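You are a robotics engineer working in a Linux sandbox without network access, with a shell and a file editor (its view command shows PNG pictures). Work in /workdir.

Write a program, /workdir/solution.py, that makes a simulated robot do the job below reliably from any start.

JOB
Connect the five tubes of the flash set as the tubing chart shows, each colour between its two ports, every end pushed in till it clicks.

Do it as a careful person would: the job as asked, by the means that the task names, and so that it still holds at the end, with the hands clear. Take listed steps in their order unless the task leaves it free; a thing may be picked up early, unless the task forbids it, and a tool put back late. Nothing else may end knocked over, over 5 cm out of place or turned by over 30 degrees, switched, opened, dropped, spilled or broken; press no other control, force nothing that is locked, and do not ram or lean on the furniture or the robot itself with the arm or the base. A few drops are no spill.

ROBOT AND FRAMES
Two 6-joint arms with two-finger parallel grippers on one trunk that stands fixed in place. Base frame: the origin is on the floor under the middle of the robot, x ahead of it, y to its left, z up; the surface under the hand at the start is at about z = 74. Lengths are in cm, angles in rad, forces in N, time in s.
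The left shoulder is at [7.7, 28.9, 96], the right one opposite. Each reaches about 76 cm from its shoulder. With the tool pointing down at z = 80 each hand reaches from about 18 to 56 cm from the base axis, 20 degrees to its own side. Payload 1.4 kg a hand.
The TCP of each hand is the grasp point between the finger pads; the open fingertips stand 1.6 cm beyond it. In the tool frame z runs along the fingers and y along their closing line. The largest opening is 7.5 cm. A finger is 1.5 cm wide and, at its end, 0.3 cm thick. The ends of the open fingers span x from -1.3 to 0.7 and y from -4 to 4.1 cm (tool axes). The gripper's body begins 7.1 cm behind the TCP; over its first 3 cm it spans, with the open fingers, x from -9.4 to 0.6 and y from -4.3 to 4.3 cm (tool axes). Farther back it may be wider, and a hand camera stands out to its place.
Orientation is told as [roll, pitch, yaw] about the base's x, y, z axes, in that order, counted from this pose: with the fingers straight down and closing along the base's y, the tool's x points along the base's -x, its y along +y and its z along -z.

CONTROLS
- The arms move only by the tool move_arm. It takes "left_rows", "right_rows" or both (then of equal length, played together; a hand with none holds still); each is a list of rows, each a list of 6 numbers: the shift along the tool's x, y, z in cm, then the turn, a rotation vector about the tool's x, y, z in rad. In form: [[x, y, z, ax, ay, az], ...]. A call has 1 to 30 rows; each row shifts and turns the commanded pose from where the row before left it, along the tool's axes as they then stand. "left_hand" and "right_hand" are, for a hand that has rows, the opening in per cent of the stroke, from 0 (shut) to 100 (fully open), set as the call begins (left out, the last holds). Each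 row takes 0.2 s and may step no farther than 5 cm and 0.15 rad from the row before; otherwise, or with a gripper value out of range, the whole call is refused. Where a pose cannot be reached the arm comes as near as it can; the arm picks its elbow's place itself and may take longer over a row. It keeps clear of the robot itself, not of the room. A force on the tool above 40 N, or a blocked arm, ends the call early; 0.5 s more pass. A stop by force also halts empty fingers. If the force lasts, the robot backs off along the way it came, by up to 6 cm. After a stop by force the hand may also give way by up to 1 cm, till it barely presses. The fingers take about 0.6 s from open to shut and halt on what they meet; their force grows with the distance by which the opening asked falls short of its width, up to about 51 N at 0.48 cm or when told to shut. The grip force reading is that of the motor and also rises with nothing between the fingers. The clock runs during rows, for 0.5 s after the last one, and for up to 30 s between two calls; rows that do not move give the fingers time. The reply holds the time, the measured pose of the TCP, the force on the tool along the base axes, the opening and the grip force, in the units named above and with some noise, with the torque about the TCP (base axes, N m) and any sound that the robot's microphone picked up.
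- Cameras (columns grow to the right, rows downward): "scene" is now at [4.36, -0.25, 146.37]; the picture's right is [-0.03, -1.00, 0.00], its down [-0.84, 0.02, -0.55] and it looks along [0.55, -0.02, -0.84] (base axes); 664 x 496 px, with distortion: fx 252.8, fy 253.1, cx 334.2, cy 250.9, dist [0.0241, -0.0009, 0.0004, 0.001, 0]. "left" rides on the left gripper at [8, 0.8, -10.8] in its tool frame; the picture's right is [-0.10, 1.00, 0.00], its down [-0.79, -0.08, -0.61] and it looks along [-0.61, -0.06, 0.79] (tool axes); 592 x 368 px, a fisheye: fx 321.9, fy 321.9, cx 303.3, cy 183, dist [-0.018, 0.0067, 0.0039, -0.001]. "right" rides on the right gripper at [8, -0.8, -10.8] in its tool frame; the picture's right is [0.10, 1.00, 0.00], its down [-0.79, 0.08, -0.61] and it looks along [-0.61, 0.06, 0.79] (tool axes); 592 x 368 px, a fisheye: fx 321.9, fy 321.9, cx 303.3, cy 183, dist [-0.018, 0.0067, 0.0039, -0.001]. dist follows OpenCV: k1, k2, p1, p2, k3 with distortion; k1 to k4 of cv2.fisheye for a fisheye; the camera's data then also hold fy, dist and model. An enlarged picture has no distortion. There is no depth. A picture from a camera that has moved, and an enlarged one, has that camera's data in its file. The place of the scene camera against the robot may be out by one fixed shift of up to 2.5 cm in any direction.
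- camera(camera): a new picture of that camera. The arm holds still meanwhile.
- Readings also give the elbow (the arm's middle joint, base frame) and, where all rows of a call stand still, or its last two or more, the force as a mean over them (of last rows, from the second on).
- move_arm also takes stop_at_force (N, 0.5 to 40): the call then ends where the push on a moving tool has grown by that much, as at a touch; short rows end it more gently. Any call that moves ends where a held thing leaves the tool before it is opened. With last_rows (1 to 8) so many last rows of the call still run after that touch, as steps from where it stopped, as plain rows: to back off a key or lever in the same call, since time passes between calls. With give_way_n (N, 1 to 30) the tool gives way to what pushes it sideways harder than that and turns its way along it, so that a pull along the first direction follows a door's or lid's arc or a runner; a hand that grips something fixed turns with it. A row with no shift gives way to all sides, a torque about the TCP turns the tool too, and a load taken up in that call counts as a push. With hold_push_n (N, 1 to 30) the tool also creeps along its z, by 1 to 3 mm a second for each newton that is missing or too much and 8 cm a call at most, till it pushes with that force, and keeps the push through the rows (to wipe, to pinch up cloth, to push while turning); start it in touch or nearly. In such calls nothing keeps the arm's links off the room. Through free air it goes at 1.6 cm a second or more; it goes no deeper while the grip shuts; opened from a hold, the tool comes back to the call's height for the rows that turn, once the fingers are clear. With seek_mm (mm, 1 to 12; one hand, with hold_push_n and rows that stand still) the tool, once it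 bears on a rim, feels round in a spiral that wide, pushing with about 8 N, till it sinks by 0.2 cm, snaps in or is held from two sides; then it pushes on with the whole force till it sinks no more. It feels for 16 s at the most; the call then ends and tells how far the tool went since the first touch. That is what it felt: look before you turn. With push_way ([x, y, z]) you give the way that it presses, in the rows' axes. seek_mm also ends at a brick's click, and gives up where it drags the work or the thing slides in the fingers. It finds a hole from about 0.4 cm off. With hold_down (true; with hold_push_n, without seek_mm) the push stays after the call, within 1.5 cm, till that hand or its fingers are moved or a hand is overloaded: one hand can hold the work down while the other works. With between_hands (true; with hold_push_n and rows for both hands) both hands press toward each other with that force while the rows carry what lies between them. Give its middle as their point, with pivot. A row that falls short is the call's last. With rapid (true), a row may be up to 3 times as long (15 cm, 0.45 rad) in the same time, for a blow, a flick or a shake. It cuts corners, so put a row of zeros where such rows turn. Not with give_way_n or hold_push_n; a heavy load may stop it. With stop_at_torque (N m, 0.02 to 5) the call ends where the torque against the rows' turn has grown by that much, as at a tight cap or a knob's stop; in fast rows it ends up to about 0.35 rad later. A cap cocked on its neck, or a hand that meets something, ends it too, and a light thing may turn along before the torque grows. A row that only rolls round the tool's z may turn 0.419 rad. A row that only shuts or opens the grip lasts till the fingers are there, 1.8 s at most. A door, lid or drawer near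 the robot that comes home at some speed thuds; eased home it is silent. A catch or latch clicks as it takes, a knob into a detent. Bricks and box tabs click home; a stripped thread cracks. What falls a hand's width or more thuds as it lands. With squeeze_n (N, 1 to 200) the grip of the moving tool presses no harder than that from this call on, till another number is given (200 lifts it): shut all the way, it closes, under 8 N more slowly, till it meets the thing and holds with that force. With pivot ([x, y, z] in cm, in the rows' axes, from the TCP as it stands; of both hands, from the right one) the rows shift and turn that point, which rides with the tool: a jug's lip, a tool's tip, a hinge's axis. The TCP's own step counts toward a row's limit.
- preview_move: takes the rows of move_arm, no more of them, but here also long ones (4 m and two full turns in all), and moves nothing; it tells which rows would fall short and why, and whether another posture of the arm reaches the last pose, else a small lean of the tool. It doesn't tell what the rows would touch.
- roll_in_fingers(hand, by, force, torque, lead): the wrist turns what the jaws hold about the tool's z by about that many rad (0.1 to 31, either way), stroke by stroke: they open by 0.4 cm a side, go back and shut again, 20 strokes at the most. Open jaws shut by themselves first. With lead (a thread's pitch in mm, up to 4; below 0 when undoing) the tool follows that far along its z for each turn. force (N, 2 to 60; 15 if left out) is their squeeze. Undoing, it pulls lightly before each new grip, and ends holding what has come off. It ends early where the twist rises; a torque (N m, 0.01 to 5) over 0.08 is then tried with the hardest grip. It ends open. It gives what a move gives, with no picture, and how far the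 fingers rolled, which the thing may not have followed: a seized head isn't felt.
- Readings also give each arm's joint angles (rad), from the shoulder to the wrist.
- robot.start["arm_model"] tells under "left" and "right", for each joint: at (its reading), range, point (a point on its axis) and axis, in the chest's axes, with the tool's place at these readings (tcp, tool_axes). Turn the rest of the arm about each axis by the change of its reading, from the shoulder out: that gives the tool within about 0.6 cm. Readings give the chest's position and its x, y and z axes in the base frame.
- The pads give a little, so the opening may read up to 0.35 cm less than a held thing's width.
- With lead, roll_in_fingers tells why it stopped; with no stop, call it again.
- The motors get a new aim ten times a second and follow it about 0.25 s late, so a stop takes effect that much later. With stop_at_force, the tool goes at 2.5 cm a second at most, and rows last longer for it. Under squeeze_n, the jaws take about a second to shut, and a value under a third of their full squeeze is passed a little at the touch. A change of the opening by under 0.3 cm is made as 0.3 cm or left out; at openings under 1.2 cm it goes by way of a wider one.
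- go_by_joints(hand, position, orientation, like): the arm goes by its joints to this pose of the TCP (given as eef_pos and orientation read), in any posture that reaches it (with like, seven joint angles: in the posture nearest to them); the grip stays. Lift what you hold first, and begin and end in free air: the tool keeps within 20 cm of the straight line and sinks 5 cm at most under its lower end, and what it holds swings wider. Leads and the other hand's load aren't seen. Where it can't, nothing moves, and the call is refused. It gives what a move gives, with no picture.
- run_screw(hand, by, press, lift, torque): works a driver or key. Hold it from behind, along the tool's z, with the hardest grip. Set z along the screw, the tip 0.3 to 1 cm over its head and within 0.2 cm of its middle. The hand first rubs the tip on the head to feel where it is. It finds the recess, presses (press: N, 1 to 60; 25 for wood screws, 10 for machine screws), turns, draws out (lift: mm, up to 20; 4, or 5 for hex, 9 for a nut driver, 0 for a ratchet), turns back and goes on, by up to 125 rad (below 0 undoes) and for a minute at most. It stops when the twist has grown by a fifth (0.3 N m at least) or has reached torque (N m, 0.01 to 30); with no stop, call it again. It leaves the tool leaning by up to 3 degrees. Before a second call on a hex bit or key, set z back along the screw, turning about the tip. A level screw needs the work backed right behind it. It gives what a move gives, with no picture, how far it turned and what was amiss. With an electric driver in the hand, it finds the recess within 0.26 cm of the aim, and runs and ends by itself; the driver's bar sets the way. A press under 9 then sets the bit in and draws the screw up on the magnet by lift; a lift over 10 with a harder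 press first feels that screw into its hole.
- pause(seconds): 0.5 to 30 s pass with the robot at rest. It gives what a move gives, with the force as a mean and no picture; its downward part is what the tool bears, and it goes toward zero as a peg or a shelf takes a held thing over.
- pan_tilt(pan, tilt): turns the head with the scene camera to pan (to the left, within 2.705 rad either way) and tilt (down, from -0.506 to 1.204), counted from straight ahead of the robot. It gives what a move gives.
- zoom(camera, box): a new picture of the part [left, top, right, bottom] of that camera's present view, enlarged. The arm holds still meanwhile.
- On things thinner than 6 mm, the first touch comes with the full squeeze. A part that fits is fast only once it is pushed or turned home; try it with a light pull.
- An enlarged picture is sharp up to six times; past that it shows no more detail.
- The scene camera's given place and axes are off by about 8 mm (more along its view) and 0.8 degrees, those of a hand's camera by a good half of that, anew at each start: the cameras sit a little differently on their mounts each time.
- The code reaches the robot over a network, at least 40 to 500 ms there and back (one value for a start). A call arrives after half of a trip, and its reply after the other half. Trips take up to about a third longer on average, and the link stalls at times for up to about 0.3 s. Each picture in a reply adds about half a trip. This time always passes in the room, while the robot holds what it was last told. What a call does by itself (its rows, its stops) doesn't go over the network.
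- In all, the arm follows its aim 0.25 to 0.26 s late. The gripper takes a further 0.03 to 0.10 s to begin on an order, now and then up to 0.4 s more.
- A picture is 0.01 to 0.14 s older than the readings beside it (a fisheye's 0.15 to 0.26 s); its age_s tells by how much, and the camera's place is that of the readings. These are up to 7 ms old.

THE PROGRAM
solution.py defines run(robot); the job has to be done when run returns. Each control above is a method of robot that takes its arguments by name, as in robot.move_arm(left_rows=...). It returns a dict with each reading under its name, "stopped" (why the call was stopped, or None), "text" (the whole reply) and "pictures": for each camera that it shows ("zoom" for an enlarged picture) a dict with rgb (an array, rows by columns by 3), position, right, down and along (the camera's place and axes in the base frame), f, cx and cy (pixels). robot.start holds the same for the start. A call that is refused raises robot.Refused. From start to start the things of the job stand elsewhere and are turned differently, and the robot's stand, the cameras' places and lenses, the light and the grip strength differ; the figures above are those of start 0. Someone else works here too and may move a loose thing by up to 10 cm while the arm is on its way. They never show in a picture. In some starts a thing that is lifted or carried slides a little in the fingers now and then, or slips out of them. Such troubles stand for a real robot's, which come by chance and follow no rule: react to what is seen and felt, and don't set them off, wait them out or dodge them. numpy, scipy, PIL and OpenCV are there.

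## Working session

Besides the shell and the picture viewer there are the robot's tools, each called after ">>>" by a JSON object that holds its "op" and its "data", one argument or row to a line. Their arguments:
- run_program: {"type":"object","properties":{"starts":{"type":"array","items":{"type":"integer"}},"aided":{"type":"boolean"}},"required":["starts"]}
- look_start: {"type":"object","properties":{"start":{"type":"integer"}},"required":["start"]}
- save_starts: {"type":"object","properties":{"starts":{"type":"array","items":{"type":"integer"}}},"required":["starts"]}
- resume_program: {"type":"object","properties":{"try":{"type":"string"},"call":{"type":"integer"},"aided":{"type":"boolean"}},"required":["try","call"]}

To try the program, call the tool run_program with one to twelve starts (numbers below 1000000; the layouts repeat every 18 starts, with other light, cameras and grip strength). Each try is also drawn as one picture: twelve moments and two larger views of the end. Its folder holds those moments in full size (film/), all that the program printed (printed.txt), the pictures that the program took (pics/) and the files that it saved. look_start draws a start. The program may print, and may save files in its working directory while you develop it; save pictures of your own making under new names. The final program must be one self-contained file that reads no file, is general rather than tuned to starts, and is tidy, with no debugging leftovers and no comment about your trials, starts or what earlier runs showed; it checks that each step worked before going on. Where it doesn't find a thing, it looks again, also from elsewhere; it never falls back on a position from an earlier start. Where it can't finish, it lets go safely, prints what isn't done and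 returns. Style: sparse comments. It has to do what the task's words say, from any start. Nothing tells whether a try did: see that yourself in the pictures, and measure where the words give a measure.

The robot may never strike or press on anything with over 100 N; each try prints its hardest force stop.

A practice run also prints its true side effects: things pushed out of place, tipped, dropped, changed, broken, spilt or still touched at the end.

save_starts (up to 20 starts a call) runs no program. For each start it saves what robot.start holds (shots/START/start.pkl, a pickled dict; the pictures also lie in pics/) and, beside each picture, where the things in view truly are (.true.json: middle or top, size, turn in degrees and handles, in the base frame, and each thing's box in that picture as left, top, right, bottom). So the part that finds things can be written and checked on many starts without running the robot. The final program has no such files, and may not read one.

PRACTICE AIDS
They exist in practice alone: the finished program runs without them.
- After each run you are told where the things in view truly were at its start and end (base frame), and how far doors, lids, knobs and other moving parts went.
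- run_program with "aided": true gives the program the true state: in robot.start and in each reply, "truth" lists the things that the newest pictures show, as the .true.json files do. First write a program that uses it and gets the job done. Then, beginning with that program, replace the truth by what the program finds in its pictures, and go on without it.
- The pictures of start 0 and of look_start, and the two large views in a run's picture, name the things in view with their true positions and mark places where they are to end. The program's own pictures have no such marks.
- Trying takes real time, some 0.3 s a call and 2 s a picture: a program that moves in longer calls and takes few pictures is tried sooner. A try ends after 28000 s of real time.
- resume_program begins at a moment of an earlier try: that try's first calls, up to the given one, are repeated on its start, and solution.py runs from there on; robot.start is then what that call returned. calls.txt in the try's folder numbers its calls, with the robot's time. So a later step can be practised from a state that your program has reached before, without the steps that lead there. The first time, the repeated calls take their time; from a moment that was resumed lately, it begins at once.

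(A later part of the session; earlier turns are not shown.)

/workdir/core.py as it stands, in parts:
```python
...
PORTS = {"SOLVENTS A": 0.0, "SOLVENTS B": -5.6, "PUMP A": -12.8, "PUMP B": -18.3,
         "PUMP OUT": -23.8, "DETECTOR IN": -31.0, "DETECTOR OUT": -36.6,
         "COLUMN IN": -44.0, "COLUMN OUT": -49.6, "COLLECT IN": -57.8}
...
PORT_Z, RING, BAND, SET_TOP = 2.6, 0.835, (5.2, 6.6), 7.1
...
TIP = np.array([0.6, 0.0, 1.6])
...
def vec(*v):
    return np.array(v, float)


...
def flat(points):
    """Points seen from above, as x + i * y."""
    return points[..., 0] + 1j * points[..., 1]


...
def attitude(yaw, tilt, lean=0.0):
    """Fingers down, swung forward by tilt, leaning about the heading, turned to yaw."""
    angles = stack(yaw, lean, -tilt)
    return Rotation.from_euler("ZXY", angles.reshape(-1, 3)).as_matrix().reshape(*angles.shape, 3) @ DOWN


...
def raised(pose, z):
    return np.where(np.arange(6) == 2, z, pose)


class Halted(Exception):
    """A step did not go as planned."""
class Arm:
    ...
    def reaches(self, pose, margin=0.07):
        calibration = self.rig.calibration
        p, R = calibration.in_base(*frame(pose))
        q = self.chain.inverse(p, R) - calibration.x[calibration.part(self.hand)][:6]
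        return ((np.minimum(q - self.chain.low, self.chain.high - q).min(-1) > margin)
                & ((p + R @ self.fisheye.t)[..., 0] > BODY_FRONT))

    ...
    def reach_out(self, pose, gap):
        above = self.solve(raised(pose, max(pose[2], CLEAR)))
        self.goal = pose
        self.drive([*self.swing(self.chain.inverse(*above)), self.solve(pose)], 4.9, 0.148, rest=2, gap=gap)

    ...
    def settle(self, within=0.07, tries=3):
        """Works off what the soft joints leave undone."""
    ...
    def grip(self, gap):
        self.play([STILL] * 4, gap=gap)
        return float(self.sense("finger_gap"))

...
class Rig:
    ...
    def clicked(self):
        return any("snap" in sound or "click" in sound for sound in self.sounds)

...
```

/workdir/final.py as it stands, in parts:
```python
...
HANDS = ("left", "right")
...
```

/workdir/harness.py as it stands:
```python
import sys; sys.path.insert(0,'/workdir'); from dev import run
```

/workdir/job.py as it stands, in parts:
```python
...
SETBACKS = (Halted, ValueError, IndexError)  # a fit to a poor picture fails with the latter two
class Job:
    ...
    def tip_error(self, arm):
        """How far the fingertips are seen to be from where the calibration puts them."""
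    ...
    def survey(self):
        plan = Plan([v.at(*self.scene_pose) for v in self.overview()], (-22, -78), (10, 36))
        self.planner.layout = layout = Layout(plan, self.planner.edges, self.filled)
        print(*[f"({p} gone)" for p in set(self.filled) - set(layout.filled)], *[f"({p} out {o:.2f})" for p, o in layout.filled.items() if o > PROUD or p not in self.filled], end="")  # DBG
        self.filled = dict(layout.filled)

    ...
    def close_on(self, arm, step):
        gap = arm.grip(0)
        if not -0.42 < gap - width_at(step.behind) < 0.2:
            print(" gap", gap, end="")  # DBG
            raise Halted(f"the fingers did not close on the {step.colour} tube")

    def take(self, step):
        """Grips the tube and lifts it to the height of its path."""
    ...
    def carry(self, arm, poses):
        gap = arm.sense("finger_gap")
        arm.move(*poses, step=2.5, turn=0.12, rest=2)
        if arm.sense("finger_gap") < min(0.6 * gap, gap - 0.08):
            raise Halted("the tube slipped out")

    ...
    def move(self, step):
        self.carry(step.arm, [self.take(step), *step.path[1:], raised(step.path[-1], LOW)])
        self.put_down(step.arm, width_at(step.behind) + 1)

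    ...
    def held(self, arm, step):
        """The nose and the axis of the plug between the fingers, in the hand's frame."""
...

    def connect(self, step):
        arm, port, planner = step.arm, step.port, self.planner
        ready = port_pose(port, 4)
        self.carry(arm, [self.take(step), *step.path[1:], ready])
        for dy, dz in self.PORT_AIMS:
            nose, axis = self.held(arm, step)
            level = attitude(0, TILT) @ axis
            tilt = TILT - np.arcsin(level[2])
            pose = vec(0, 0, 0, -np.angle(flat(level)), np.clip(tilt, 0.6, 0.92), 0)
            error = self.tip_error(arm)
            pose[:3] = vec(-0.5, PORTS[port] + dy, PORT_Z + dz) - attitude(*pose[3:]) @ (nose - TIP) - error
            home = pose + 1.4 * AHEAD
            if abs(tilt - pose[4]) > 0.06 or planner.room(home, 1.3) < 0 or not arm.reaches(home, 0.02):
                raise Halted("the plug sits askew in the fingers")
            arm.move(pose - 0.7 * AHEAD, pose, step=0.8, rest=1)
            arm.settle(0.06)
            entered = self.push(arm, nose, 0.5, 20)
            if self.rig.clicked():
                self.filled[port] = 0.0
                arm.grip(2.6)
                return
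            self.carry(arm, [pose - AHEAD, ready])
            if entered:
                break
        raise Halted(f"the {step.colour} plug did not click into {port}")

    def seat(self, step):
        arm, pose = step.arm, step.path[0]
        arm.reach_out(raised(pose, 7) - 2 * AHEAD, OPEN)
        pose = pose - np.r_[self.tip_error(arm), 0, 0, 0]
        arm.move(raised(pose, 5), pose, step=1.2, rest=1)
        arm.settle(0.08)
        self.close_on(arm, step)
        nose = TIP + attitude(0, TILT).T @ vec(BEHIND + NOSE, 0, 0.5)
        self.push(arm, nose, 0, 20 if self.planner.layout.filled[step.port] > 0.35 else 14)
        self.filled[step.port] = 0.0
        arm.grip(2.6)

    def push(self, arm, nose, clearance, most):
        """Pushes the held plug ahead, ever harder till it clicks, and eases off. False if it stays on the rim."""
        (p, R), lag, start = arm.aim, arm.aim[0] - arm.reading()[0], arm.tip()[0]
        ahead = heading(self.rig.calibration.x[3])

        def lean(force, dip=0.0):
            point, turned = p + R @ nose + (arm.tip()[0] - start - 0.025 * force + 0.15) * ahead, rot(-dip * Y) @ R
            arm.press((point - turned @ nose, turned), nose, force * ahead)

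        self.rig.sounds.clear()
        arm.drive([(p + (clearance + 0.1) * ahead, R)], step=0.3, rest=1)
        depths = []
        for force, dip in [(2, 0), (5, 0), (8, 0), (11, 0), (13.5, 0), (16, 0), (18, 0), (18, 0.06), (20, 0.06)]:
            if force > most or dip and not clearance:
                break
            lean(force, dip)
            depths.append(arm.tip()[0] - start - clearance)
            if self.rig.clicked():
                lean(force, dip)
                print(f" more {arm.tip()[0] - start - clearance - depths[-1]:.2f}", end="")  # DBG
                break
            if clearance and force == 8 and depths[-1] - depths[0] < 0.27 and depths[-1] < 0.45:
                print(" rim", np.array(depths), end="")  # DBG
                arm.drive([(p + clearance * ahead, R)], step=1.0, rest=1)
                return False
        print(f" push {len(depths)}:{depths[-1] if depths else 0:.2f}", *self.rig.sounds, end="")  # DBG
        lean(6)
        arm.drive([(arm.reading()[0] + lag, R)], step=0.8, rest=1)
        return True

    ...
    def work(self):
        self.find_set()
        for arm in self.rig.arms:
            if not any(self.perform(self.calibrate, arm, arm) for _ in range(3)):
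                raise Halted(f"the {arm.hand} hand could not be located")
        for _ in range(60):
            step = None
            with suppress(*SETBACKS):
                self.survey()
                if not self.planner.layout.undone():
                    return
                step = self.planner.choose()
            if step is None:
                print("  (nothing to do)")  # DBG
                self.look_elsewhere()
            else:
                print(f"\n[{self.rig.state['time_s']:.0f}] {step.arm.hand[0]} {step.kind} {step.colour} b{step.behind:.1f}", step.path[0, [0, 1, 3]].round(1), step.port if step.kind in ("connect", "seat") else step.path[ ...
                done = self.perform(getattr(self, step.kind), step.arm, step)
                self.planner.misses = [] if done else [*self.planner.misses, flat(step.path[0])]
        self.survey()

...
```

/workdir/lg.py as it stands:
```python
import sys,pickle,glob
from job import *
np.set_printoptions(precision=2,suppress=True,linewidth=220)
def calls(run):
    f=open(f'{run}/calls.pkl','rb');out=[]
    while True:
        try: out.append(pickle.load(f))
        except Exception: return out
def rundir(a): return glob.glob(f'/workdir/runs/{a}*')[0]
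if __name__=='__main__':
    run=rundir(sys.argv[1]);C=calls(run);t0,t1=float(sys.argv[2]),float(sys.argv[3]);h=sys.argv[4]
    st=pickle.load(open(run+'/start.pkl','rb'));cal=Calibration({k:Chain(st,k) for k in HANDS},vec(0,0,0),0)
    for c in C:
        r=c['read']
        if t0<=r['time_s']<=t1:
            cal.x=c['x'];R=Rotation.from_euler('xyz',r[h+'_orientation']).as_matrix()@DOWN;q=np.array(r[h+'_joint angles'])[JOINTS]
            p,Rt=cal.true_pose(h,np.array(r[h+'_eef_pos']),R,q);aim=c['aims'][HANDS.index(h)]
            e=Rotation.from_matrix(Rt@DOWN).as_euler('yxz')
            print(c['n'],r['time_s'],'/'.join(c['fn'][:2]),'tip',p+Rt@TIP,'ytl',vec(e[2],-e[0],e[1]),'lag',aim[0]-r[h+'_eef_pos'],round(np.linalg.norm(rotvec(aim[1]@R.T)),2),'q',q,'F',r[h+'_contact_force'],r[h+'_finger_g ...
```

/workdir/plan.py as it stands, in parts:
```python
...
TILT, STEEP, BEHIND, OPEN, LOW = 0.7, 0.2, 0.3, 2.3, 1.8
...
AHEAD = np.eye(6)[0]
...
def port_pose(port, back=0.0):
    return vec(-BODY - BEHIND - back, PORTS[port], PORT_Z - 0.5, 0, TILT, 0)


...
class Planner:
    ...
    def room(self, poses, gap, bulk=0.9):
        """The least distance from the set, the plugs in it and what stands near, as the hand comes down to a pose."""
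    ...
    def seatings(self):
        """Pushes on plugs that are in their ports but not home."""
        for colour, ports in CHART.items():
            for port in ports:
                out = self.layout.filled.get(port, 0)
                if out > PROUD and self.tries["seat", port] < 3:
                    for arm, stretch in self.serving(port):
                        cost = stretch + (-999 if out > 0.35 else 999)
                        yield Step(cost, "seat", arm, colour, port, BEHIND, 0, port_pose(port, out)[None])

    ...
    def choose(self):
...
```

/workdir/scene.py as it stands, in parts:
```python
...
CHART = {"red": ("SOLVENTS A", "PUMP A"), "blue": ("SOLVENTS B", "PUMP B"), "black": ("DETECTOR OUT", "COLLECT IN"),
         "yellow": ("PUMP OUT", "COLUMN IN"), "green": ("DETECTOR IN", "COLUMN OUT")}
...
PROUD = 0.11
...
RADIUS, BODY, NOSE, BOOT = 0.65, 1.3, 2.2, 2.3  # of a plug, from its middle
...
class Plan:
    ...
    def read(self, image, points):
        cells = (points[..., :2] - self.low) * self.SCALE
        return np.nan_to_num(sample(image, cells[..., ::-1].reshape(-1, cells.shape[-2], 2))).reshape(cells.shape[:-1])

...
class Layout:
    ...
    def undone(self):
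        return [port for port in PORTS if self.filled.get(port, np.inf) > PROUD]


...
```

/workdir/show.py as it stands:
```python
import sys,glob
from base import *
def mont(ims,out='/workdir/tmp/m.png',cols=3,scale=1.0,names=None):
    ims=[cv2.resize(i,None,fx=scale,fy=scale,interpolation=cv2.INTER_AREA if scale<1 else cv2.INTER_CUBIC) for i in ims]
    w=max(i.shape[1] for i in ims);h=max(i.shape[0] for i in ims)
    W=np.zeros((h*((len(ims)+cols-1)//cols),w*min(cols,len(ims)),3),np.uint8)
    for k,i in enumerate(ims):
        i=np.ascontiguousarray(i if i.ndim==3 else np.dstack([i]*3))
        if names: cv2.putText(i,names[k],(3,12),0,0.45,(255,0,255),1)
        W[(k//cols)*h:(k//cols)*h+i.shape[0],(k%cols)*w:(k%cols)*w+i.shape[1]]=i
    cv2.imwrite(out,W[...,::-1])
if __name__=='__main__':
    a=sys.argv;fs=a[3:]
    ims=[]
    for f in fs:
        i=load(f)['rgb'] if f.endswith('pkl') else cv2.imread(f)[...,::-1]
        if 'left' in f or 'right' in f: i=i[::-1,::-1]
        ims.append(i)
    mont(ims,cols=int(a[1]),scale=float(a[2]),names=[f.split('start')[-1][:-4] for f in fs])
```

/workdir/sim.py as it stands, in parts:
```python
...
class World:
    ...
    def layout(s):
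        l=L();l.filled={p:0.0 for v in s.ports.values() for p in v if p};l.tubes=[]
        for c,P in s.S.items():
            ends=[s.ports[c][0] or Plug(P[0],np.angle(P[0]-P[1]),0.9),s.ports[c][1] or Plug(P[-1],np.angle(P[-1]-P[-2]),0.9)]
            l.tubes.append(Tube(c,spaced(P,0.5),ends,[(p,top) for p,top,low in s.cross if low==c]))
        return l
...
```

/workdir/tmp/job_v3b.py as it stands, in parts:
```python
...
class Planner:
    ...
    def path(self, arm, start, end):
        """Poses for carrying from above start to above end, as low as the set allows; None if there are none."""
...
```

```bash
cd /workdir && mkdir -p v1 && cp core.py scene.py plan.py job.py v1/ && python - <<'E'
s=open('job.py').read()
old=s[s.index('    def connect(self, step):'):s.index('    def push(self, arm, nose, clearance, most):')]
new='''    def connect(self, step):
        arm, port, planner = step.arm, step.port, self.planner
        ready = port_pose(port, 4)
        self.carry(arm, [self.take(step), *step.path[1:], ready])
        for dy, dz in self.PORT_AIMS:
            nose, axis = self.held(arm, step)
            level = attitude(0, TILT) @ axis
            tilt = TILT - np.arcsin(level[2])
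            pose = vec(0, 0, 0, -np.angle(flat(level)), np.clip(tilt, 0.6, 0.92), 0)
            pose[:3] = vec(-0.5, PORTS[port] + dy, PORT_Z + dz) - attitude(*pose[3:]) @ (nose - TIP)
            error = np.r_[self.tip_error(arm), 0, 0, 0]
            pose -= error
            home = pose + 1.4 * AHEAD
            if abs(tilt - pose[4]) > 0.06 or planner.room(home, 1.3) < 0 or not arm.reaches(home, 0.02):
                raise Halted("the plug sits askew in the fingers")
            arm.move(pose - 0.7 * AHEAD, pose, step=0.8, rest=1)
            arm.settle(0.06)
            entered = self.push(arm, nose, 0.5, 20)
            if self.rig.clicked():
                self.filled[port] = 2 * PROUD
                arm.grip(OPEN)
                return self.press_home(step, [port_pose(port) - error])
            self.carry(arm, [pose - AHEAD, ready])
            if entered:
                break
        raise Halted(f"the {step.colour} plug did not click into {port}")

    def seat(self, step):
        step.arm.reach_out(raised(step.path[0], 7) - 2 * AHEAD, OPEN)
        pose = step.path[0] - np.r_[self.tip_error(step.arm), 0, 0, 0]
        self.press_home(step, [raised(pose, 5), pose])

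    def press_home(self, step, approach):
        """Takes a fresh, square hold of the plug in the port and presses: one held askew can click short of home."""
        arm = step.arm
        arm.move(*approach, step=1.2, rest=1)
        arm.settle(0.08)
        self.close_on(arm, step)
        nose = TIP + attitude(0, TILT).T @ vec(BEHIND + NOSE, 0, 0.5)
        self.push(arm, nose, 0, 20 if self.filled[step.port] > 0.35 else 14)
        self.filled[step.port] = 0.0
        arm.grip(2.6)

'''
s=s.replace(old,new)
old=s[s.index('            with suppress(*SETBACKS):\n                self.survey()'):s.index('            if step is None:\n')]
new='''            with suppress(*SETBACKS):
                self.survey()
                step = self.planner.choose()
                if step is None and not self.planner.layout.undone():
                    return
'''
s=s.replace(old,new)
open('job.py','w').write(s)
s=open('plan.py').read()
old='''        """Pushes on plugs that are in their ports but not home."""
        for colour, ports in CHART.items():
            for port in ports:
                out = self.layout.filled.get(port, 0)
                if out > PROUD and self.tries["seat", port] < 3:
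'''
new='''        """Pushes on plugs that are in their ports but not home; one in doubt gets a single push."""
        for colour, ports in CHART.items():
            for port in ports:
                out = self.layout.filled.get(port, 0)
                if out > PROUD / 2 and self.tries["seat", port] < (3 if out > PROUD else 1):
'''
assert old in s
open('plan.py','w').write(s.replace(old,new))
E
diff v1/job.py job.py; grep -n "filled" sim.py | head
```

```text
192,193c192,194
<             error = self.tip_error(arm)
<             pose[:3] = vec(-0.5, PORTS[port] + dy, PORT_Z + dz) - attitude(*pose[3:]) @ (nose - TIP) - error
---
>             pose[:3] = vec(-0.5, PORTS[port] + dy, PORT_Z + dz) - attitude(*pose[3:]) @ (nose - TIP)
>             error = np.r_[self.tip_error(arm), 0, 0, 0]
>             pose -= error
201,203c202,204
<                 self.filled[port] = 0.0
<                 arm.grip(2.6)
<                 return
---
>                 self.filled[port] = 2 * PROUD
>                 arm.grip(OPEN)
>                 return self.press_home(step, [port_pose(port) - error])
210,213c211,218
<         arm, pose = step.arm, step.path[0]
<         arm.reach_out(raised(pose, 7) - 2 * AHEAD, OPEN)
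<         pose = pose - np.r_[self.tip_error(arm), 0, 0, 0]
<         arm.move(raised(pose, 5), pose, step=1.2, rest=1)
---
>         step.arm.reach_out(raised(step.path[0], 7) - 2 * AHEAD, OPEN)
>         pose = step.path[0] - np.r_[self.tip_error(step.arm), 0, 0, 0]
>         self.press_home(step, [raised(pose, 5), pose])
> 
>     def press_home(self, step, approach):
>         """Takes a fresh, square hold of the plug in the port and presses: one held askew can click short of home."""
>         arm = step.arm
>         arm.move(*approach, step=1.2, rest=1)
217c222
<         self.push(arm, nose, 0, 20 if self.planner.layout.filled[step.port] > 0.35 else 14)
---
>         self.push(arm, nose, 0, 20 if self.filled[step.port] > 0.35 else 14)
298,299d302
<                 if not self.planner.layout.undone():
<                     return
300a304,305
>                 if step is None and not self.planner.layout.undone():
>                     return
21:        l=L();l.filled={p:0.0 for v in s.ports.values() for p in v if p};l.tubes=[]
75:        if len(pl.layout.filled)==10: break
```

```bash
cd /workdir && cp harness.py solution.py && python -c "import job"
```

```text
(no output)
```

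>>> {"op": "run_program", "data": {
  "starts": [2018,163,155,7011,3009,8022]
}}

```text
start 2018: the program ran to its end; ended at 1077 s after 638 calls; force stops 0; side effects: none; picture: runs/029_start2018/film.png
truly, at the start (base frame, cm): red tube middle [39.8, 27.7, 74.3]; red tube end middle [40.0, 43.8, 74.6], turned 179.0 degrees; red tube end middle [39.6, 11.7, 74.6], turned 179.0 degrees; blue tube middle [44.8, -17.2, 74.3]; blue tube end middle [46.7, -1.5, 74.6], turned 169.0 degrees; blue tube end middle [41.3, -32.8, 74.6], turned 159.0 degrees; yellow tube middle [47.5, -12.2, 74.3]; yellow tube end middle [47.6, 7.5, 74.6], turned 176.0 degrees; yellow tube end middle [47.2, -32.0, 74.6], turned 175.0 degrees; green tube middle [34.0, 25.6, 74.3]; green tube end middle [35.1, 44.5, 74.6], turned 177.0 degrees; green tube end middle [32.8, 6.8, 74.6], turned 176.0 degrees; black tube middle [46.1, -3.5, 74.4]; black tube end middle [47.7, 16.7, 74.6], turned 174.0 degrees; black tube end middle [45.7, -23.7, 74.7], turned -94.0 degrees
truly, at the end (base frame, cm): red tube middle [39.0, 20.1, 75.4]; red tube end middle [47.2, 26.8, 76.6], turned -86.0 degrees; red tube end middle [47.2, 14.0, 76.6], turned 76.0 degrees; blue tube middle [38.9, 14.7, 75.6]; blue tube end middle [47.2, 21.2, 76.6], turned -121.0 degrees; blue tube end middle [47.2, 8.5, 76.6], turned 61.0 degrees; yellow tube middle [37.8, -7.2, 75.2]; yellow tube end middle [47.2, 3.0, 76.6], turned -49.0 degrees; yellow tube end middle [47.2, -17.2, 76.6], turned -51.0 degrees; green tube middle [38.0, -13.8, 75.5]; green tube end middle [47.2, -4.2, 76.7], turned -173.0 degrees; green tube end middle [47.2, -22.8, 76.6], turned -113.0 degrees; black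 tube middle [37.7, -20.7, 75.2]; black tube end middle [47.2, -9.8, 76.6], turned -176.0 degrees; black tube end middle [47.2, -31.0, 76.6], turned -40.0 degrees; mug middle [49.0, -65.0, 77.7], turned -50.0 degrees
17 steps [' rim'] All five tubes are connected.

start 163: the program ran to its end; ended at 1167 s after 668 calls; force stops 0; side effects: none; picture: runs/029_start163/film.png
truly, at the start (base frame, cm): red tube middle [45.3, 30.5, 74.3]; red tube end middle [48.1, 46.3, 74.6], turned 169.0 degrees; red tube end middle [42.6, 14.7, 74.6], turned 169.0 degrees; blue tube middle [41.4, -14.5, 74.3]; blue tube end middle [42.1, 1.4, 74.6], turned 177.0 degrees; blue tube end middle [40.7, -30.5, 74.6], turned 178.0 degrees; yellow tube middle [49.7, -4.6, 74.3]; yellow tube end middle [51.6, 14.9, 74.6], turned 175.0 degrees; yellow tube end middle [46.9, -24.1, 74.6], turned 170.0 degrees; green tube middle [49.9, 18.3, 74.4]; green tube end middle [48.2, 37.2, 74.6], turned 178.0 degrees; green tube end middle [52.3, -0.4, 74.7], turned -83.0 degrees; black tube middle [47.8, 2.2, 74.4]; black tube end middle [46.6, 22.4, 74.6], turned 169.0 degrees; black tube end middle [50.5, -17.8, 74.7], turned -83.0 degrees; mug middle [54.0, -55.0, 77.7], turned -50.0 degrees
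truly, at the end (base frame, cm): red tube middle [44.0, 30.1, 75.3]; red tube end middle [52.2, 36.8, 76.6], turned -88.0 degrees; red tube end middle [52.2, 24.0, 76.6], turned 101.0 degrees; blue tube middle [44.0, 24.6, 75.4]; blue tube end middle [52.2, 31.2, 76.6], turned -80.0 degrees; blue tube end middle [52.2, 18.5, 76.5], turned -158.0 degrees; yellow tube middle [43.0, 1.9, 75.3]; yellow tube end middle [52.2, 13.0, 76.6], turned 90.0 degrees; yellow tube end middle [52.2, -7.2, 76.6], turned -44.0 degrees; green tube middle [43.5, -3.0, 75.8]; green tube end middle [52.2, 5.8, 76.6], turned -53.0 degrees; green tube end middle [52.2, -12.8, 76.6], turned -179.0 degrees; black tube middle [42.7, -10.6, 75.4]; black tube end middle [52.2, 0.2, 76.6], turned -95.0 degrees; black tube end middle [52.2, -21.0, 76.6], turned 34.0 degrees; mug middle [54.0, -55.0, 77.7], turned -50.0 degrees
19 steps [] All five tubes are connected.

start 155: the program ran to its end; ended at 1235 s after 724 calls; force stops 0; side effects: none; picture: runs/029_start155/film.png
truly, at the start (base frame, cm): red tube middle [43.2, 18.3, 74.3]; red tube end middle [39.0, 33.8, 74.6], turned -165.0 degrees; red tube end middle [47.4, 2.9, 74.6], turned -165.0 degrees; blue tube middle [35.8, -30.9, 74.3]; blue tube end middle [36.3, -14.9, 74.6], turned 178.0 degrees; blue tube end middle [35.4, -46.9, 74.6], turned 179.0 degrees; yellow tube middle [43.0, -27.9, 74.4]; yellow tube end middle [39.9, -8.4, 74.7], turned -85.0 degrees; yellow tube end middle [46.0, -47.4, 74.6], turned 164.0 degrees; green tube middle [33.3, 12.7, 74.3]; green tube end middle [33.8, 31.6, 74.6], turned 179.0 degrees; green tube end middle [32.8, -6.2, 74.6], turned 178.0 degrees;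 black tube middle [42.2, -13.9, 74.4]; black tube end middle [41.3, 6.3, 74.6], turned 167.0 degrees; black tube end middle [46.5, -33.4, 74.7], turned -70.0 degrees
truly, at the end (base frame, cm): red tube middle [39.0, 15.1, 75.3]; red tube end middle [47.2, 21.8, 76.6], turned 91.0 degrees; red tube end middle [47.2, 9.0, 76.6], turned -172.0 degrees; blue tube middle [38.9, 9.6, 75.5]; blue tube end middle [47.2, 16.2, 76.6], turned -50.0 degrees; blue tube end middle [47.2, 3.5, 76.6], turned -80.0 degrees; yellow tube middle [37.8, -12.8, 75.3]; yellow tube end middle [47.2, -2.0, 76.6], turned -93.0 degrees; yellow tube end middle [47.2, -22.2, 76.6], turned -89.0 degrees; green tube middle [38.1, -18.9, 75.3]; green tube end middle [47.2, -9.2, 76.6], turned -147.0 degrees; green tube end middle [47.2, -27.8, 76.6], turned 79.0 degrees; black tube middle [37.6, -25.7, 75.3]; black tube end middle [47.2, -14.8, 76.6], turned 76.0 degrees; black tube end middle [47.2, -36.0, 76.6], turned -97.0 degrees; mug middle [49.0, -70.0, 77.7], turned -50.0 degrees
20 steps [' rim', 'HALTED the plug does not show well between the '] All five tubes are connected.

start 7011: the program ran to its end; ended at 1145 s after 654 calls; force stops 0; side effects: none; picture: runs/029_start7011/film.png
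truly, at the start (base frame, cm): red tube middle [45.1, 23.2, 74.3]; red tube end middle [45.2, 39.2, 74.6], turned 179.0 degrees; red tube end middle [45.1, 7.1, 74.6], turned 179.0 degrees; blue tube middle [38.5, -28.8, 74.4]; blue tube end middle [33.3, -13.6, 74.7], turned -73.0 degrees; blue tube end middle [44.0, -43.8, 74.6], turned -172.0 degrees; yellow tube middle [36.5, -21.9, 74.3]; yellow tube end middle [40.0, -2.5, 74.6], turned -179.0 degrees; yellow tube end middle [33.2, -41.3, 74.6], turned -180.0 degrees; green tube middle [35.4, 25.7, 74.3]; green tube end middle [34.8, 44.6, 74.6], turned -178.0 degrees; green tube end middle [35.9, 6.8, 74.6], turned -179.0 degrees; black tube middle [41.0, -6.5, 74.3]; black tube end middle [41.4, 13.7, 74.6], turned 179.0 degrees; black tube end middle [40.6, -26.7, 74.6], turned 178.0 degrees
truly, at the end (base frame, cm): red tube middle [39.0, 20.1, 75.4]; red tube end middle [47.2, 26.8, 76.6], turned 88.0 degrees; red tube end middle [47.2, 14.0, 76.6], turned 130.0 degrees; blue tube middle [39.0, 14.2, 75.3]; blue tube end middle [47.2, 21.2, 76.6], turned -73.0 degrees; blue tube end middle [47.2, 8.5, 76.6], turned -6.0 degrees; yellow tube middle [37.8, -7.4, 75.2]; yellow tube end middle [47.2, 3.0, 76.6], turned 60.0 degrees; yellow tube end middle [47.2, -17.2, 76.6], turned -58.0 degrees; green tube middle [38.0, -13.8, 75.5]; green tube end middle [47.2, -4.2, 76.6], turned -153.0 degrees; green tube end middle [47.2, -22.8, 76.6], turned 79.0 degrees; black tube middle [37.7, -20.7, 75.2]; black tube end middle [47.2, -9.8, 76.6], turned 89.0 degrees; black tube end middle [47.2, -31.0, 76.6], turned 64.0 degrees; mug middle [49.0, -65.0, 77.7], turned -50.0 degrees
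16 steps [' rim', ' rim', ' rim'] All five tubes are connected.

start 3009: the program ran to its end; ended at 1625 s after 788 calls; force stops 0; side effects: none; picture: runs/029_start3009/film.png
truly, at the start (base frame, cm): red tube middle [46.8, 17.7, 74.3]; red tube end middle [46.3, 33.7, 74.6], turned -179.0 degrees; red tube end middle [47.3, 1.7, 74.6], turned -179.0 degrees; blue tube middle [35.1, -29.0, 74.3]; blue tube end middle [35.4, -13.0, 74.6], turned 179.0 degrees; blue tube end middle [34.8, -45.0, 74.6], turned 180.0 degrees; yellow tube middle [42.3, -29.3, 74.3]; yellow tube end middle [40.4, -9.6, 74.6], turned -174.0 degrees; yellow tube end middle [44.2, -48.9, 74.6], turned -174.0 degrees; green tube middle [38.5, 19.2, 74.3]; green tube end middle [41.5, 37.9, 74.6], turned 171.0 degrees; green tube end middle [35.5, 0.5, 74.6], turned 170.0 degrees; black tube middle [44.6, -2.4, 74.3]; black tube end middle [43.8, 17.8, 74.6], turned -178.0 degrees; black tube end middle [45.4, -22.6, 74.6], turned -178.0 degrees; bleed knob middle [54.0, 52.0, 75.3], turned -90.0 degrees
truly, at the end (base frame, cm): red tube middle [39.1, 14.4, 75.5]; red tube end middle [47.2, 21.8, 76.6], turned -90.0 degrees; red tube end middle [47.2, 9.0, 76.6], turned -92.0 degrees; blue tube middle [38.9, 9.7, 75.6]; blue tube end middle [47.2, 16.2, 76.6], turned 88.0 degrees; blue tube end middle [47.2, 3.5, 76.6], turned 125.0 degrees; yellow tube middle [40.1, -11.8, 75.3]; yellow tube end middle [47.2, -2.0, 76.5], turned -40.0 degrees; yellow tube end middle [47.2, -22.2, 76.5], turned -174.0 degrees; green tube middle [39.9, -20.5, 76.2]; green tube end middle [47.2, -9.2, 76.6], turned -86.0 degrees; green tube end middle [47.2, -27.8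, 76.6], turned -170.0 degrees; black tube middle [39.3, -27.8, 75.9]; black tube end middle [47.2, -14.8, 76.6], turned 96.0 degrees; black tube end middle [47.2, -36.1, 76.6], turned 91.0 degrees; mug middle [49.0, -70.0, 77.7], turned -50.0 degrees
25 steps ['HALTED the black tube is not where it was ', 'seat yellow'] All five tubes are connected.

start 8022: the program ran to its end; ended at 1234 s after 710 calls; force stops 0; side effects: none; picture: runs/029_start8022/film.png
truly, at the start (base frame, cm): red tube middle [43.0, 25.5, 74.3]; red tube end middle [45.8, 41.1, 74.6], turned 178.0 degrees; red tube end middle [39.2, 10.0, 74.6], turned 167.0 degrees; blue tube middle [41.5, -18.6, 74.3]; blue tube end middle [35.9, -3.6, 74.6], turned 142.0 degrees; blue tube end middle [47.1, -33.5, 74.6], turned -168.0 degrees; yellow tube middle [43.8, -7.7, 74.4]; yellow tube end middle [47.5, 11.4, 74.6], turned 176.0 degrees; yellow tube end middle [37.5, -26.4, 74.7], turned -120.0 degrees; green tube middle [38.4, 21.4, 74.3]; green tube end middle [41.1, 40.1, 74.6], turned 166.0 degrees; green tube end middle [35.6, 2.6, 74.6], turned 170.0 degrees; black tube middle [39.9, 11.8, 74.6]; black tube end middle [41.0, 31.9, 74.7], turned 1.0 degrees; black tube end middle [35.8, -7.9, 74.9], turned 177.0 degrees
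truly, at the end (base frame, cm): red tube middle [39.0, 25.1, 75.3]; red tube end middle [47.2, 31.8, 76.6], turned 89.0 degrees; red tube end middle [47.2, 19.0, 76.6], turned 95.0 degrees; blue tube middle [38.9, 19.7, 75.5]; blue tube end middle [47.2, 26.2, 76.6], turned -100.0 degrees; blue tube end middle [47.2, 13.5, 76.6], turned -65.0 degrees; yellow tube middle [37.8, -2.5, 75.2]; yellow tube end middle [47.2, 8.0, 76.6], turned -38.0 degrees; yellow tube end middle [47.2, -12.2, 76.6], turned -124.0 degrees; green tube middle [39.5, -10.0, 75.5]; green tube end middle [47.2, 0.8, 76.6], turned -138.0 degrees; green tube end middle [47.2, -17.8, 76.6], turned -148.0 degrees; black tube middle [37.7, -16.3, 75.4]; black tube end middle [47.2, -4.8, 76.6], turned -89.0 degrees; black tube end middle [47.2, -26.0, 76.6], turned -90.0 degrees; mug middle [49.0, -60.0, 77.7], turned -50.0 degrees
18 steps [' rim', ' rim', ' rim', ' rim', ' rim'] All five tubes are connected.
```

```bash
cd /workdir; for s in 3009 8022; do grep -v '^$' runs/029_start$s/log.txt | cut -c1-270; echo; done; python - <<'E'
from lg import *
for run in sorted(glob.glob('runs/029*')):
    C=calls(run);F=[];G=[];M=0
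    for c in C:
        r=c['read']
        f=max(np.linalg.norm(r[h+'_contact_force']) for h in HANDS);M=max(M,f)
        if 'press_home' in c['fn'] and c['fn'][0]=='close_on': F.append(f);G.append(min(r[h+'_finger_gap'] for h in HANDS))
    print(run,'close F',np.round(F),'gap',min(G),max(G),'max F',round(M))
E
```

```text
left 7 7 [ 0.41  0.35 -0.43] [47.61 22.06 73.89  0.  ] [-18.8 -74. ]
right 7 7 [ 0.34 -0.33 -0.92] [47.6  22.16 73.65  0.01] [-18.8 -74. ]
 red:move 14.0--15 yel:conn 5.4--20
[93] r connect yellow b0.3 [ -8.1 -31.8   1.6] PUMP OUT seen 0.06,0.02|0.97 down [-0.01  0.12  0.16] F7 held p-1|0.50 more 0.06 push 6:1.52 snap push 5:0.53
 yel:conn 0.3-30
[186] r connect yellow b0.3 [ -8.4 -56.3  -1.3] COLUMN IN seen 0.19,-0.02|0.97 down [-0.03 -0.04  0.21] F6 held p0|0.48 more 0.03 push 6:1.40 snap push 5:0.46
 red:move 17.4--15
[274] l move red b-0.4 [-2.1 12.4  1.6] [-9.1 19.2  0.   4.5] seen 0.35,0.01|0.97 down [-0.07 -0.06  0.03] F9
 red:conn 3.9--15
[329] l connect red b0.3 [-3.4 -6.6 -1. ] PUMP A seen 0.40,0.19|0.89 down [-0.06 -0.06 -0.03] F16 held p13|0.40 more 0.05 push 4:1.32 snap push 5:0.47
 red:conn 0.2-30
[418] l connect red b0.3 [-12.6  10.1   0.9] SOLVENTS A seen 0.33,-0.01|0.97 down [0.   0.11 0.28] F18 held p1|0.37 more 0.07 push 6:1.19 snap push 5:0.41
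 blu:move 22.2--16 gre:move 13.5--22
[505] r move green b0.8 [-12.9 -20.5   1.4] [ -8.3 -48.4   1.8   4.5] seen 0.12,-0.00|0.92 down [ 0.04 -0.15  0.37] F5
 blu:move 17.3--9
[551] l move blue b-0.4 [-14.4 -34.3  -1.6] [-12.2   8.   -1.6   4.5] seen 0.23,0.02|0.88 down [-0.12 -0.01  0.55] F7
 gre:conn 5.1--3
[594] r connect green b0.3 [ -8.2 -48.8  -1.3] COLUMN OUT seen 0.19,0.01|0.92 down [ 0.01 -0.11  0.27] F4 held p9|0.47 more 0.04 push 6:1.49 snap push 5:0.41
 gre:conn 2.1-30
[689] r connect green b0.3 [-12.3 -20.9   1.2] DETECTOR IN seen 0.19,0.03|0.97 down [-0.07 -0.04  0.38] F6 held p-1|0.45 more 0.03 push 6:1.31 snap push 5:0.46
 bla:move 26.1-0 blu:conn 4.5--3
[776] l connect blue b0.3 [-12.2   7.1   1.5] SOLVENTS B seen 0.19,0.00|0.97 down [-0.01 -0.07  0.31] F6 held p-2|0.45 more 0.04 push 6:1.35 snap push 5:0.45
 blu:conn 0.6-30
[870] l connect blue b0.3 [-15.  -27.   -1.3] PUMP B seen 0.23,-0.03|0.97 down [-0.05 -0.    0.24] F11 held p0|0.43 more 0.05 push 6:1.40 snap push 5:0.50
 bla:move 32.8-0
[961] r move black b18.3 [ -4.4 -21.9   1.6] [-10.2 -19.2   1.5   1.8] seen 0.00,0.00|0.62 down [ 0.05 -0.05  0.14] F8
 bla:conn 16.1-0
[1001] r connect black b0.3 [ -4.2 -40.3  -1.2] COLLECT IN seen 0.27,-0.03|0.75 down [ 0.07 -0.09  0.18] F5 held p-0|0.44 more 0.01 push 8:1.38 snap push 5:0.40
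 bla:move 6.5-30
[1100] r move black b-0.4 [-10.9 -24.5   1.2] [ -7.7 -28.    1.    4.5] seen 0.19,0.09|0.85 down [0.01 0.02 0.36] F4
 bla:move 26.1-30
[1138] r move black b21.3 [-14.4 -47.   -1.4] [ -7.7 -43.7  -1.6   4.5] seen 0.00,0.00|0.74 down [ 0.07 -0.02  0.28] F14
 bla:move 21.7-30
[1181] r move black b23.3 [-13.3 -48.7  -1.4] [-12.9 -52.9  -1.7   1.8] seen 0.40,0.00|0.78 down [-0.13  0.    0.29] F11
 bla:move 22.5-30
[1223] r move black b25.3 [-14.2 -52.8   1.7] [-10.  -48.3   1.3   1.8] seen 0.10,0.00|0.77 down [-0.09  0.17  0.31] F14
 bla:move 23.6-30
[1266] r move black b25.3 [-12.4 -51.2  -1.6] [ -9.5 -48.7  -1.7   4.5] seen 0.70,0.00|0.79 down [-0.09  0.06  0.29] F13
 bla:move 21.6-30
[1306] r move black b24.3 [-12.  -50.1  -1.5] [-11.2 -55.1  -2.    1.8] seen 0.90,0.00|0.80 down [-0.1  -0.03  0.35] F5
 bla:move 22.2-30
[1344] r move black b25.3 [-12.2 -53.1   1.4] [-10.6 -49.5   1.4   1.8] seen 0.90,0.00|0.37
  HALTED the black tube is not where it was 
 bla:move 24.1-30
[1362] r move black b22.3 [-12.  -50.2  -1.6] [-10.9 -46.7  -1.8   1.8] seen 0.90,0.00|0.91 down [-0.1   0.04  0.3 ] F11
 bla:move 27.3-30
[1403] r move black b24.3 [-11.2 -50.8  -1.7] [-10.8 -55.4  -1.9   1.8] seen 0.90,0.00|0.63 down [ 0.07 -0.03  0.31] F5
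 bla:move 26.2-30
[1444] r move black b24.3 [-11.8 -53.1  -1.7] [-12.2 -61.8  -1.8   1.8] seen 0.90,0.00|0.65 down [ 0.01 -0.    0.3 ] F10
 bla:conn 6.5-42
[1485] r connect black b0.0 [-15.8 -36.4   2. ] DETECTOR OUT seen 0.15,-0.14|0.79 down [-0.02  0.11  0.33] F9 held p2|0.49 more 0.04 push 7:1.28 snap push 5:0.54
[1582] r seat yellow b0.3 [ -1.7 -44.    0. ] COLUMN IN push 5:0.45
All five tubes are connected.

left 7 7 [-0.04 -0.21  0.48] [48.52 31.91 73.52  0.01] [-18.8 -74.2]
right 7 7 [-0.06 -0.03  0.43] [48.56 32.01 73.6   0.01] [-18.8 -74.2]
 gre:move 9.1--32
[83] r move green b-0.4 [-12.9 -29.5   1.4] [-13.1 -52.9   1.9   4.5] seen 0.25,-0.04|0.93 down [ 0.01 -0.    0.25] F8
 gre:conn 2.4--32
[119] r connect green b0.3 [-13.4 -52.5  -1.2] COLUMN OUT seen 0.09,-0.01|0.97 down [ 0.06 -0.03  0.25] F8 held p-1|0.50 more 0.01 push 8:1.44 snap push 5:0.44
 gre:conn 0.7-30
[194] r connect green b0.3 [-13.6 -20.7   1.4] DETECTOR IN seen 0.34,0.02|0.97 down [ 0.04 -0.06  0.32] F5 held p-1|0.50 more 0.03 push 6:1.45 snap push 5:0.56
 yel:rake 20.3--22
[270] l rake yellow b4.3 [ -0.4 -24.6  -1.6] [ -4.5 -24.6  -1.6   0. ] down [-0.07 -0.12  0.25] [-1.2   0.41  3.97]
 yel:move 19.7--22
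[300] l move yellow b-0.4 [ -4.7 -19.8   1.5] [-13.8 -13.3   1.3   4.5] seen 0.24,0.00|0.97 down [-0.14 -0.    0.17] F5
 yel:conn 11.6--22
[340] l connect yellow b0.3 [-10.  -52.4  -1.6] COLUMN IN seen 0.23,-0.00|0.94 down [-0.13 -0.07  0.28] F4 held p-1|0.50 more 0.05 push 6:1.85 snap push 5:0.71
 yel:conn 0.9-30
[426] r connect yellow b0.3 [-14.4 -13.7   1.4] PUMP OUT seen 0.29,0.00|0.97 down [-0.05 -0.01  0.24] F7 held p-1|0.52 more 0.07 push 6:1.65 snap push 5:0.70
 red:move 8.4--83
[502] l move red b0.8 [-2.8  8.5  1.5] [-13.8  16.9   0.8   1.8] seen 0.38,0.00|0.97 down [-0.01  0.01  0.09] F8
 bla:move 28.9--13
[538] r move black b11.3 [-10.4 -28.8   1.6] [ -7.6 -26.7   1.6   1.8] seen 0.00,0.00|0.87 down [-0.13  0.04  0.19] F5
 bla:move 27.5--5
[578] l move black b-0.4 [-15.2   0.6  -1. ] [-8.7  0.5 -1.5  4.5] seen 0.02,0.00|0.71 down [0.01 0.05 0.26] F10
 red:conn 0.3--3
[613] l connect red b0.3 [-11.  -12.9  -1.4] PUMP A seen 0.21,-0.03|0.97 down [-0.09 -0.08  0.23] F6 held p-0|0.47 more 0.15 push 7:1.41 snap push 5:0.44
 red:conn 0.2-30
[691] l connect red b0.3 [-14.3  11.1   1.5] SOLVENTS A seen 0.50,-0.00|0.97 down [-0.13  0.06  0.3 ] F9 held p-1|0.51 rim [0.07 0.22 0.34] held p-0|0.51 rim [0.17 0.22 0.32] held p-1|0.51 more 0.13 push 6:1.33 snap push 5:0.41
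 bla:move 19.2--5
[800] r move black b-0.4 [-11.5 -38.2   1. ] [-13.5 -69.    1.5   4.5] seen 0.11,0.05|0.74 down [-0.02  0.05  0.26] F6
 bla:conn 9.1--5
[836] r connect black b0.3 [ -8.3 -28.8   1.4] DETECTOR OUT seen 0.03,0.02|0.91 down [0.06 0.08 0.14] F7 held p0|0.47 more 0.05 push 6:1.46 snap push 5:0.56
 bla:conn 0.9-30
[915] r connect black b0.3 [-13.5 -69.1  -1.4] COLLECT IN seen 0.33,-0.04|0.76 down [-0.03 -0.07  0.27] F10 held p0|0.46 more 0.00 push 6:1.36 snap push 5:0.38
 blu:move 9.2-0
[992] l move blue b0.3 [-10.6 -33.9  -1.3] [-11.8   1.2  -1.8   4.5] seen 0.19,0.04|0.92 down [ 0.02 -0.    0.32] F7
 blu:conn 2.9-0
[1030] l connect blue b0.3 [-11.5   1.5   1.3] SOLVENTS B seen 0.29,-0.02|0.94 down [-0.11  0.08  0.31] F9 held p6|0.53 rim [0.11 0.31 0.38] held p6|0.53 rim [0.2  0.27 0.34] held p6|0.52 rim [0.04 0.13 0.2 ] held p6|0.51 more 0.01 push 8:1.44 snap push 5:0.39
 blu:conn 5.7-30
[1154] l connect blue b0.0 [-11.6 -30.   -1.4] PUMP B seen 0.30,-0.01|0.97 down [ 0.01 -0.05  0.27] F12 held p2|0.50 more 0.10 push 7:1.37 snap push 5:0.40
All five tubes are connected.

runs/029_start155 close F [1. 1. 3. 1. 1. 2. 2. 1. 1. 2.] gap 1.34 1.36 max F 27
runs/029_start163 close F [1. 2. 2. 1. 2. 2. 1. 1. 1. 2.] gap 1.33 1.36 max F 25
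runs/029_start2018 close F [1. 2. 2. 1. 1. 2. 1. 1. 1. 1.] gap 1.29 1.36 max F 32
runs/029_start3009 close F [1. 1. 2. 2. 2. 1. 1. 2. 2. 3. 1.] gap 1.17 1.33 max F 32
runs/029_start7011 close F [1. 1. 3. 1. 2. 1. 3. 1. 3. 2.] gap 1.35 1.35 max F 30
runs/029_start8022 close F [1. 2. 1. 4. 4. 2. 1. 1. 2. 1.] gap 1.33 1.34 max F 25
```

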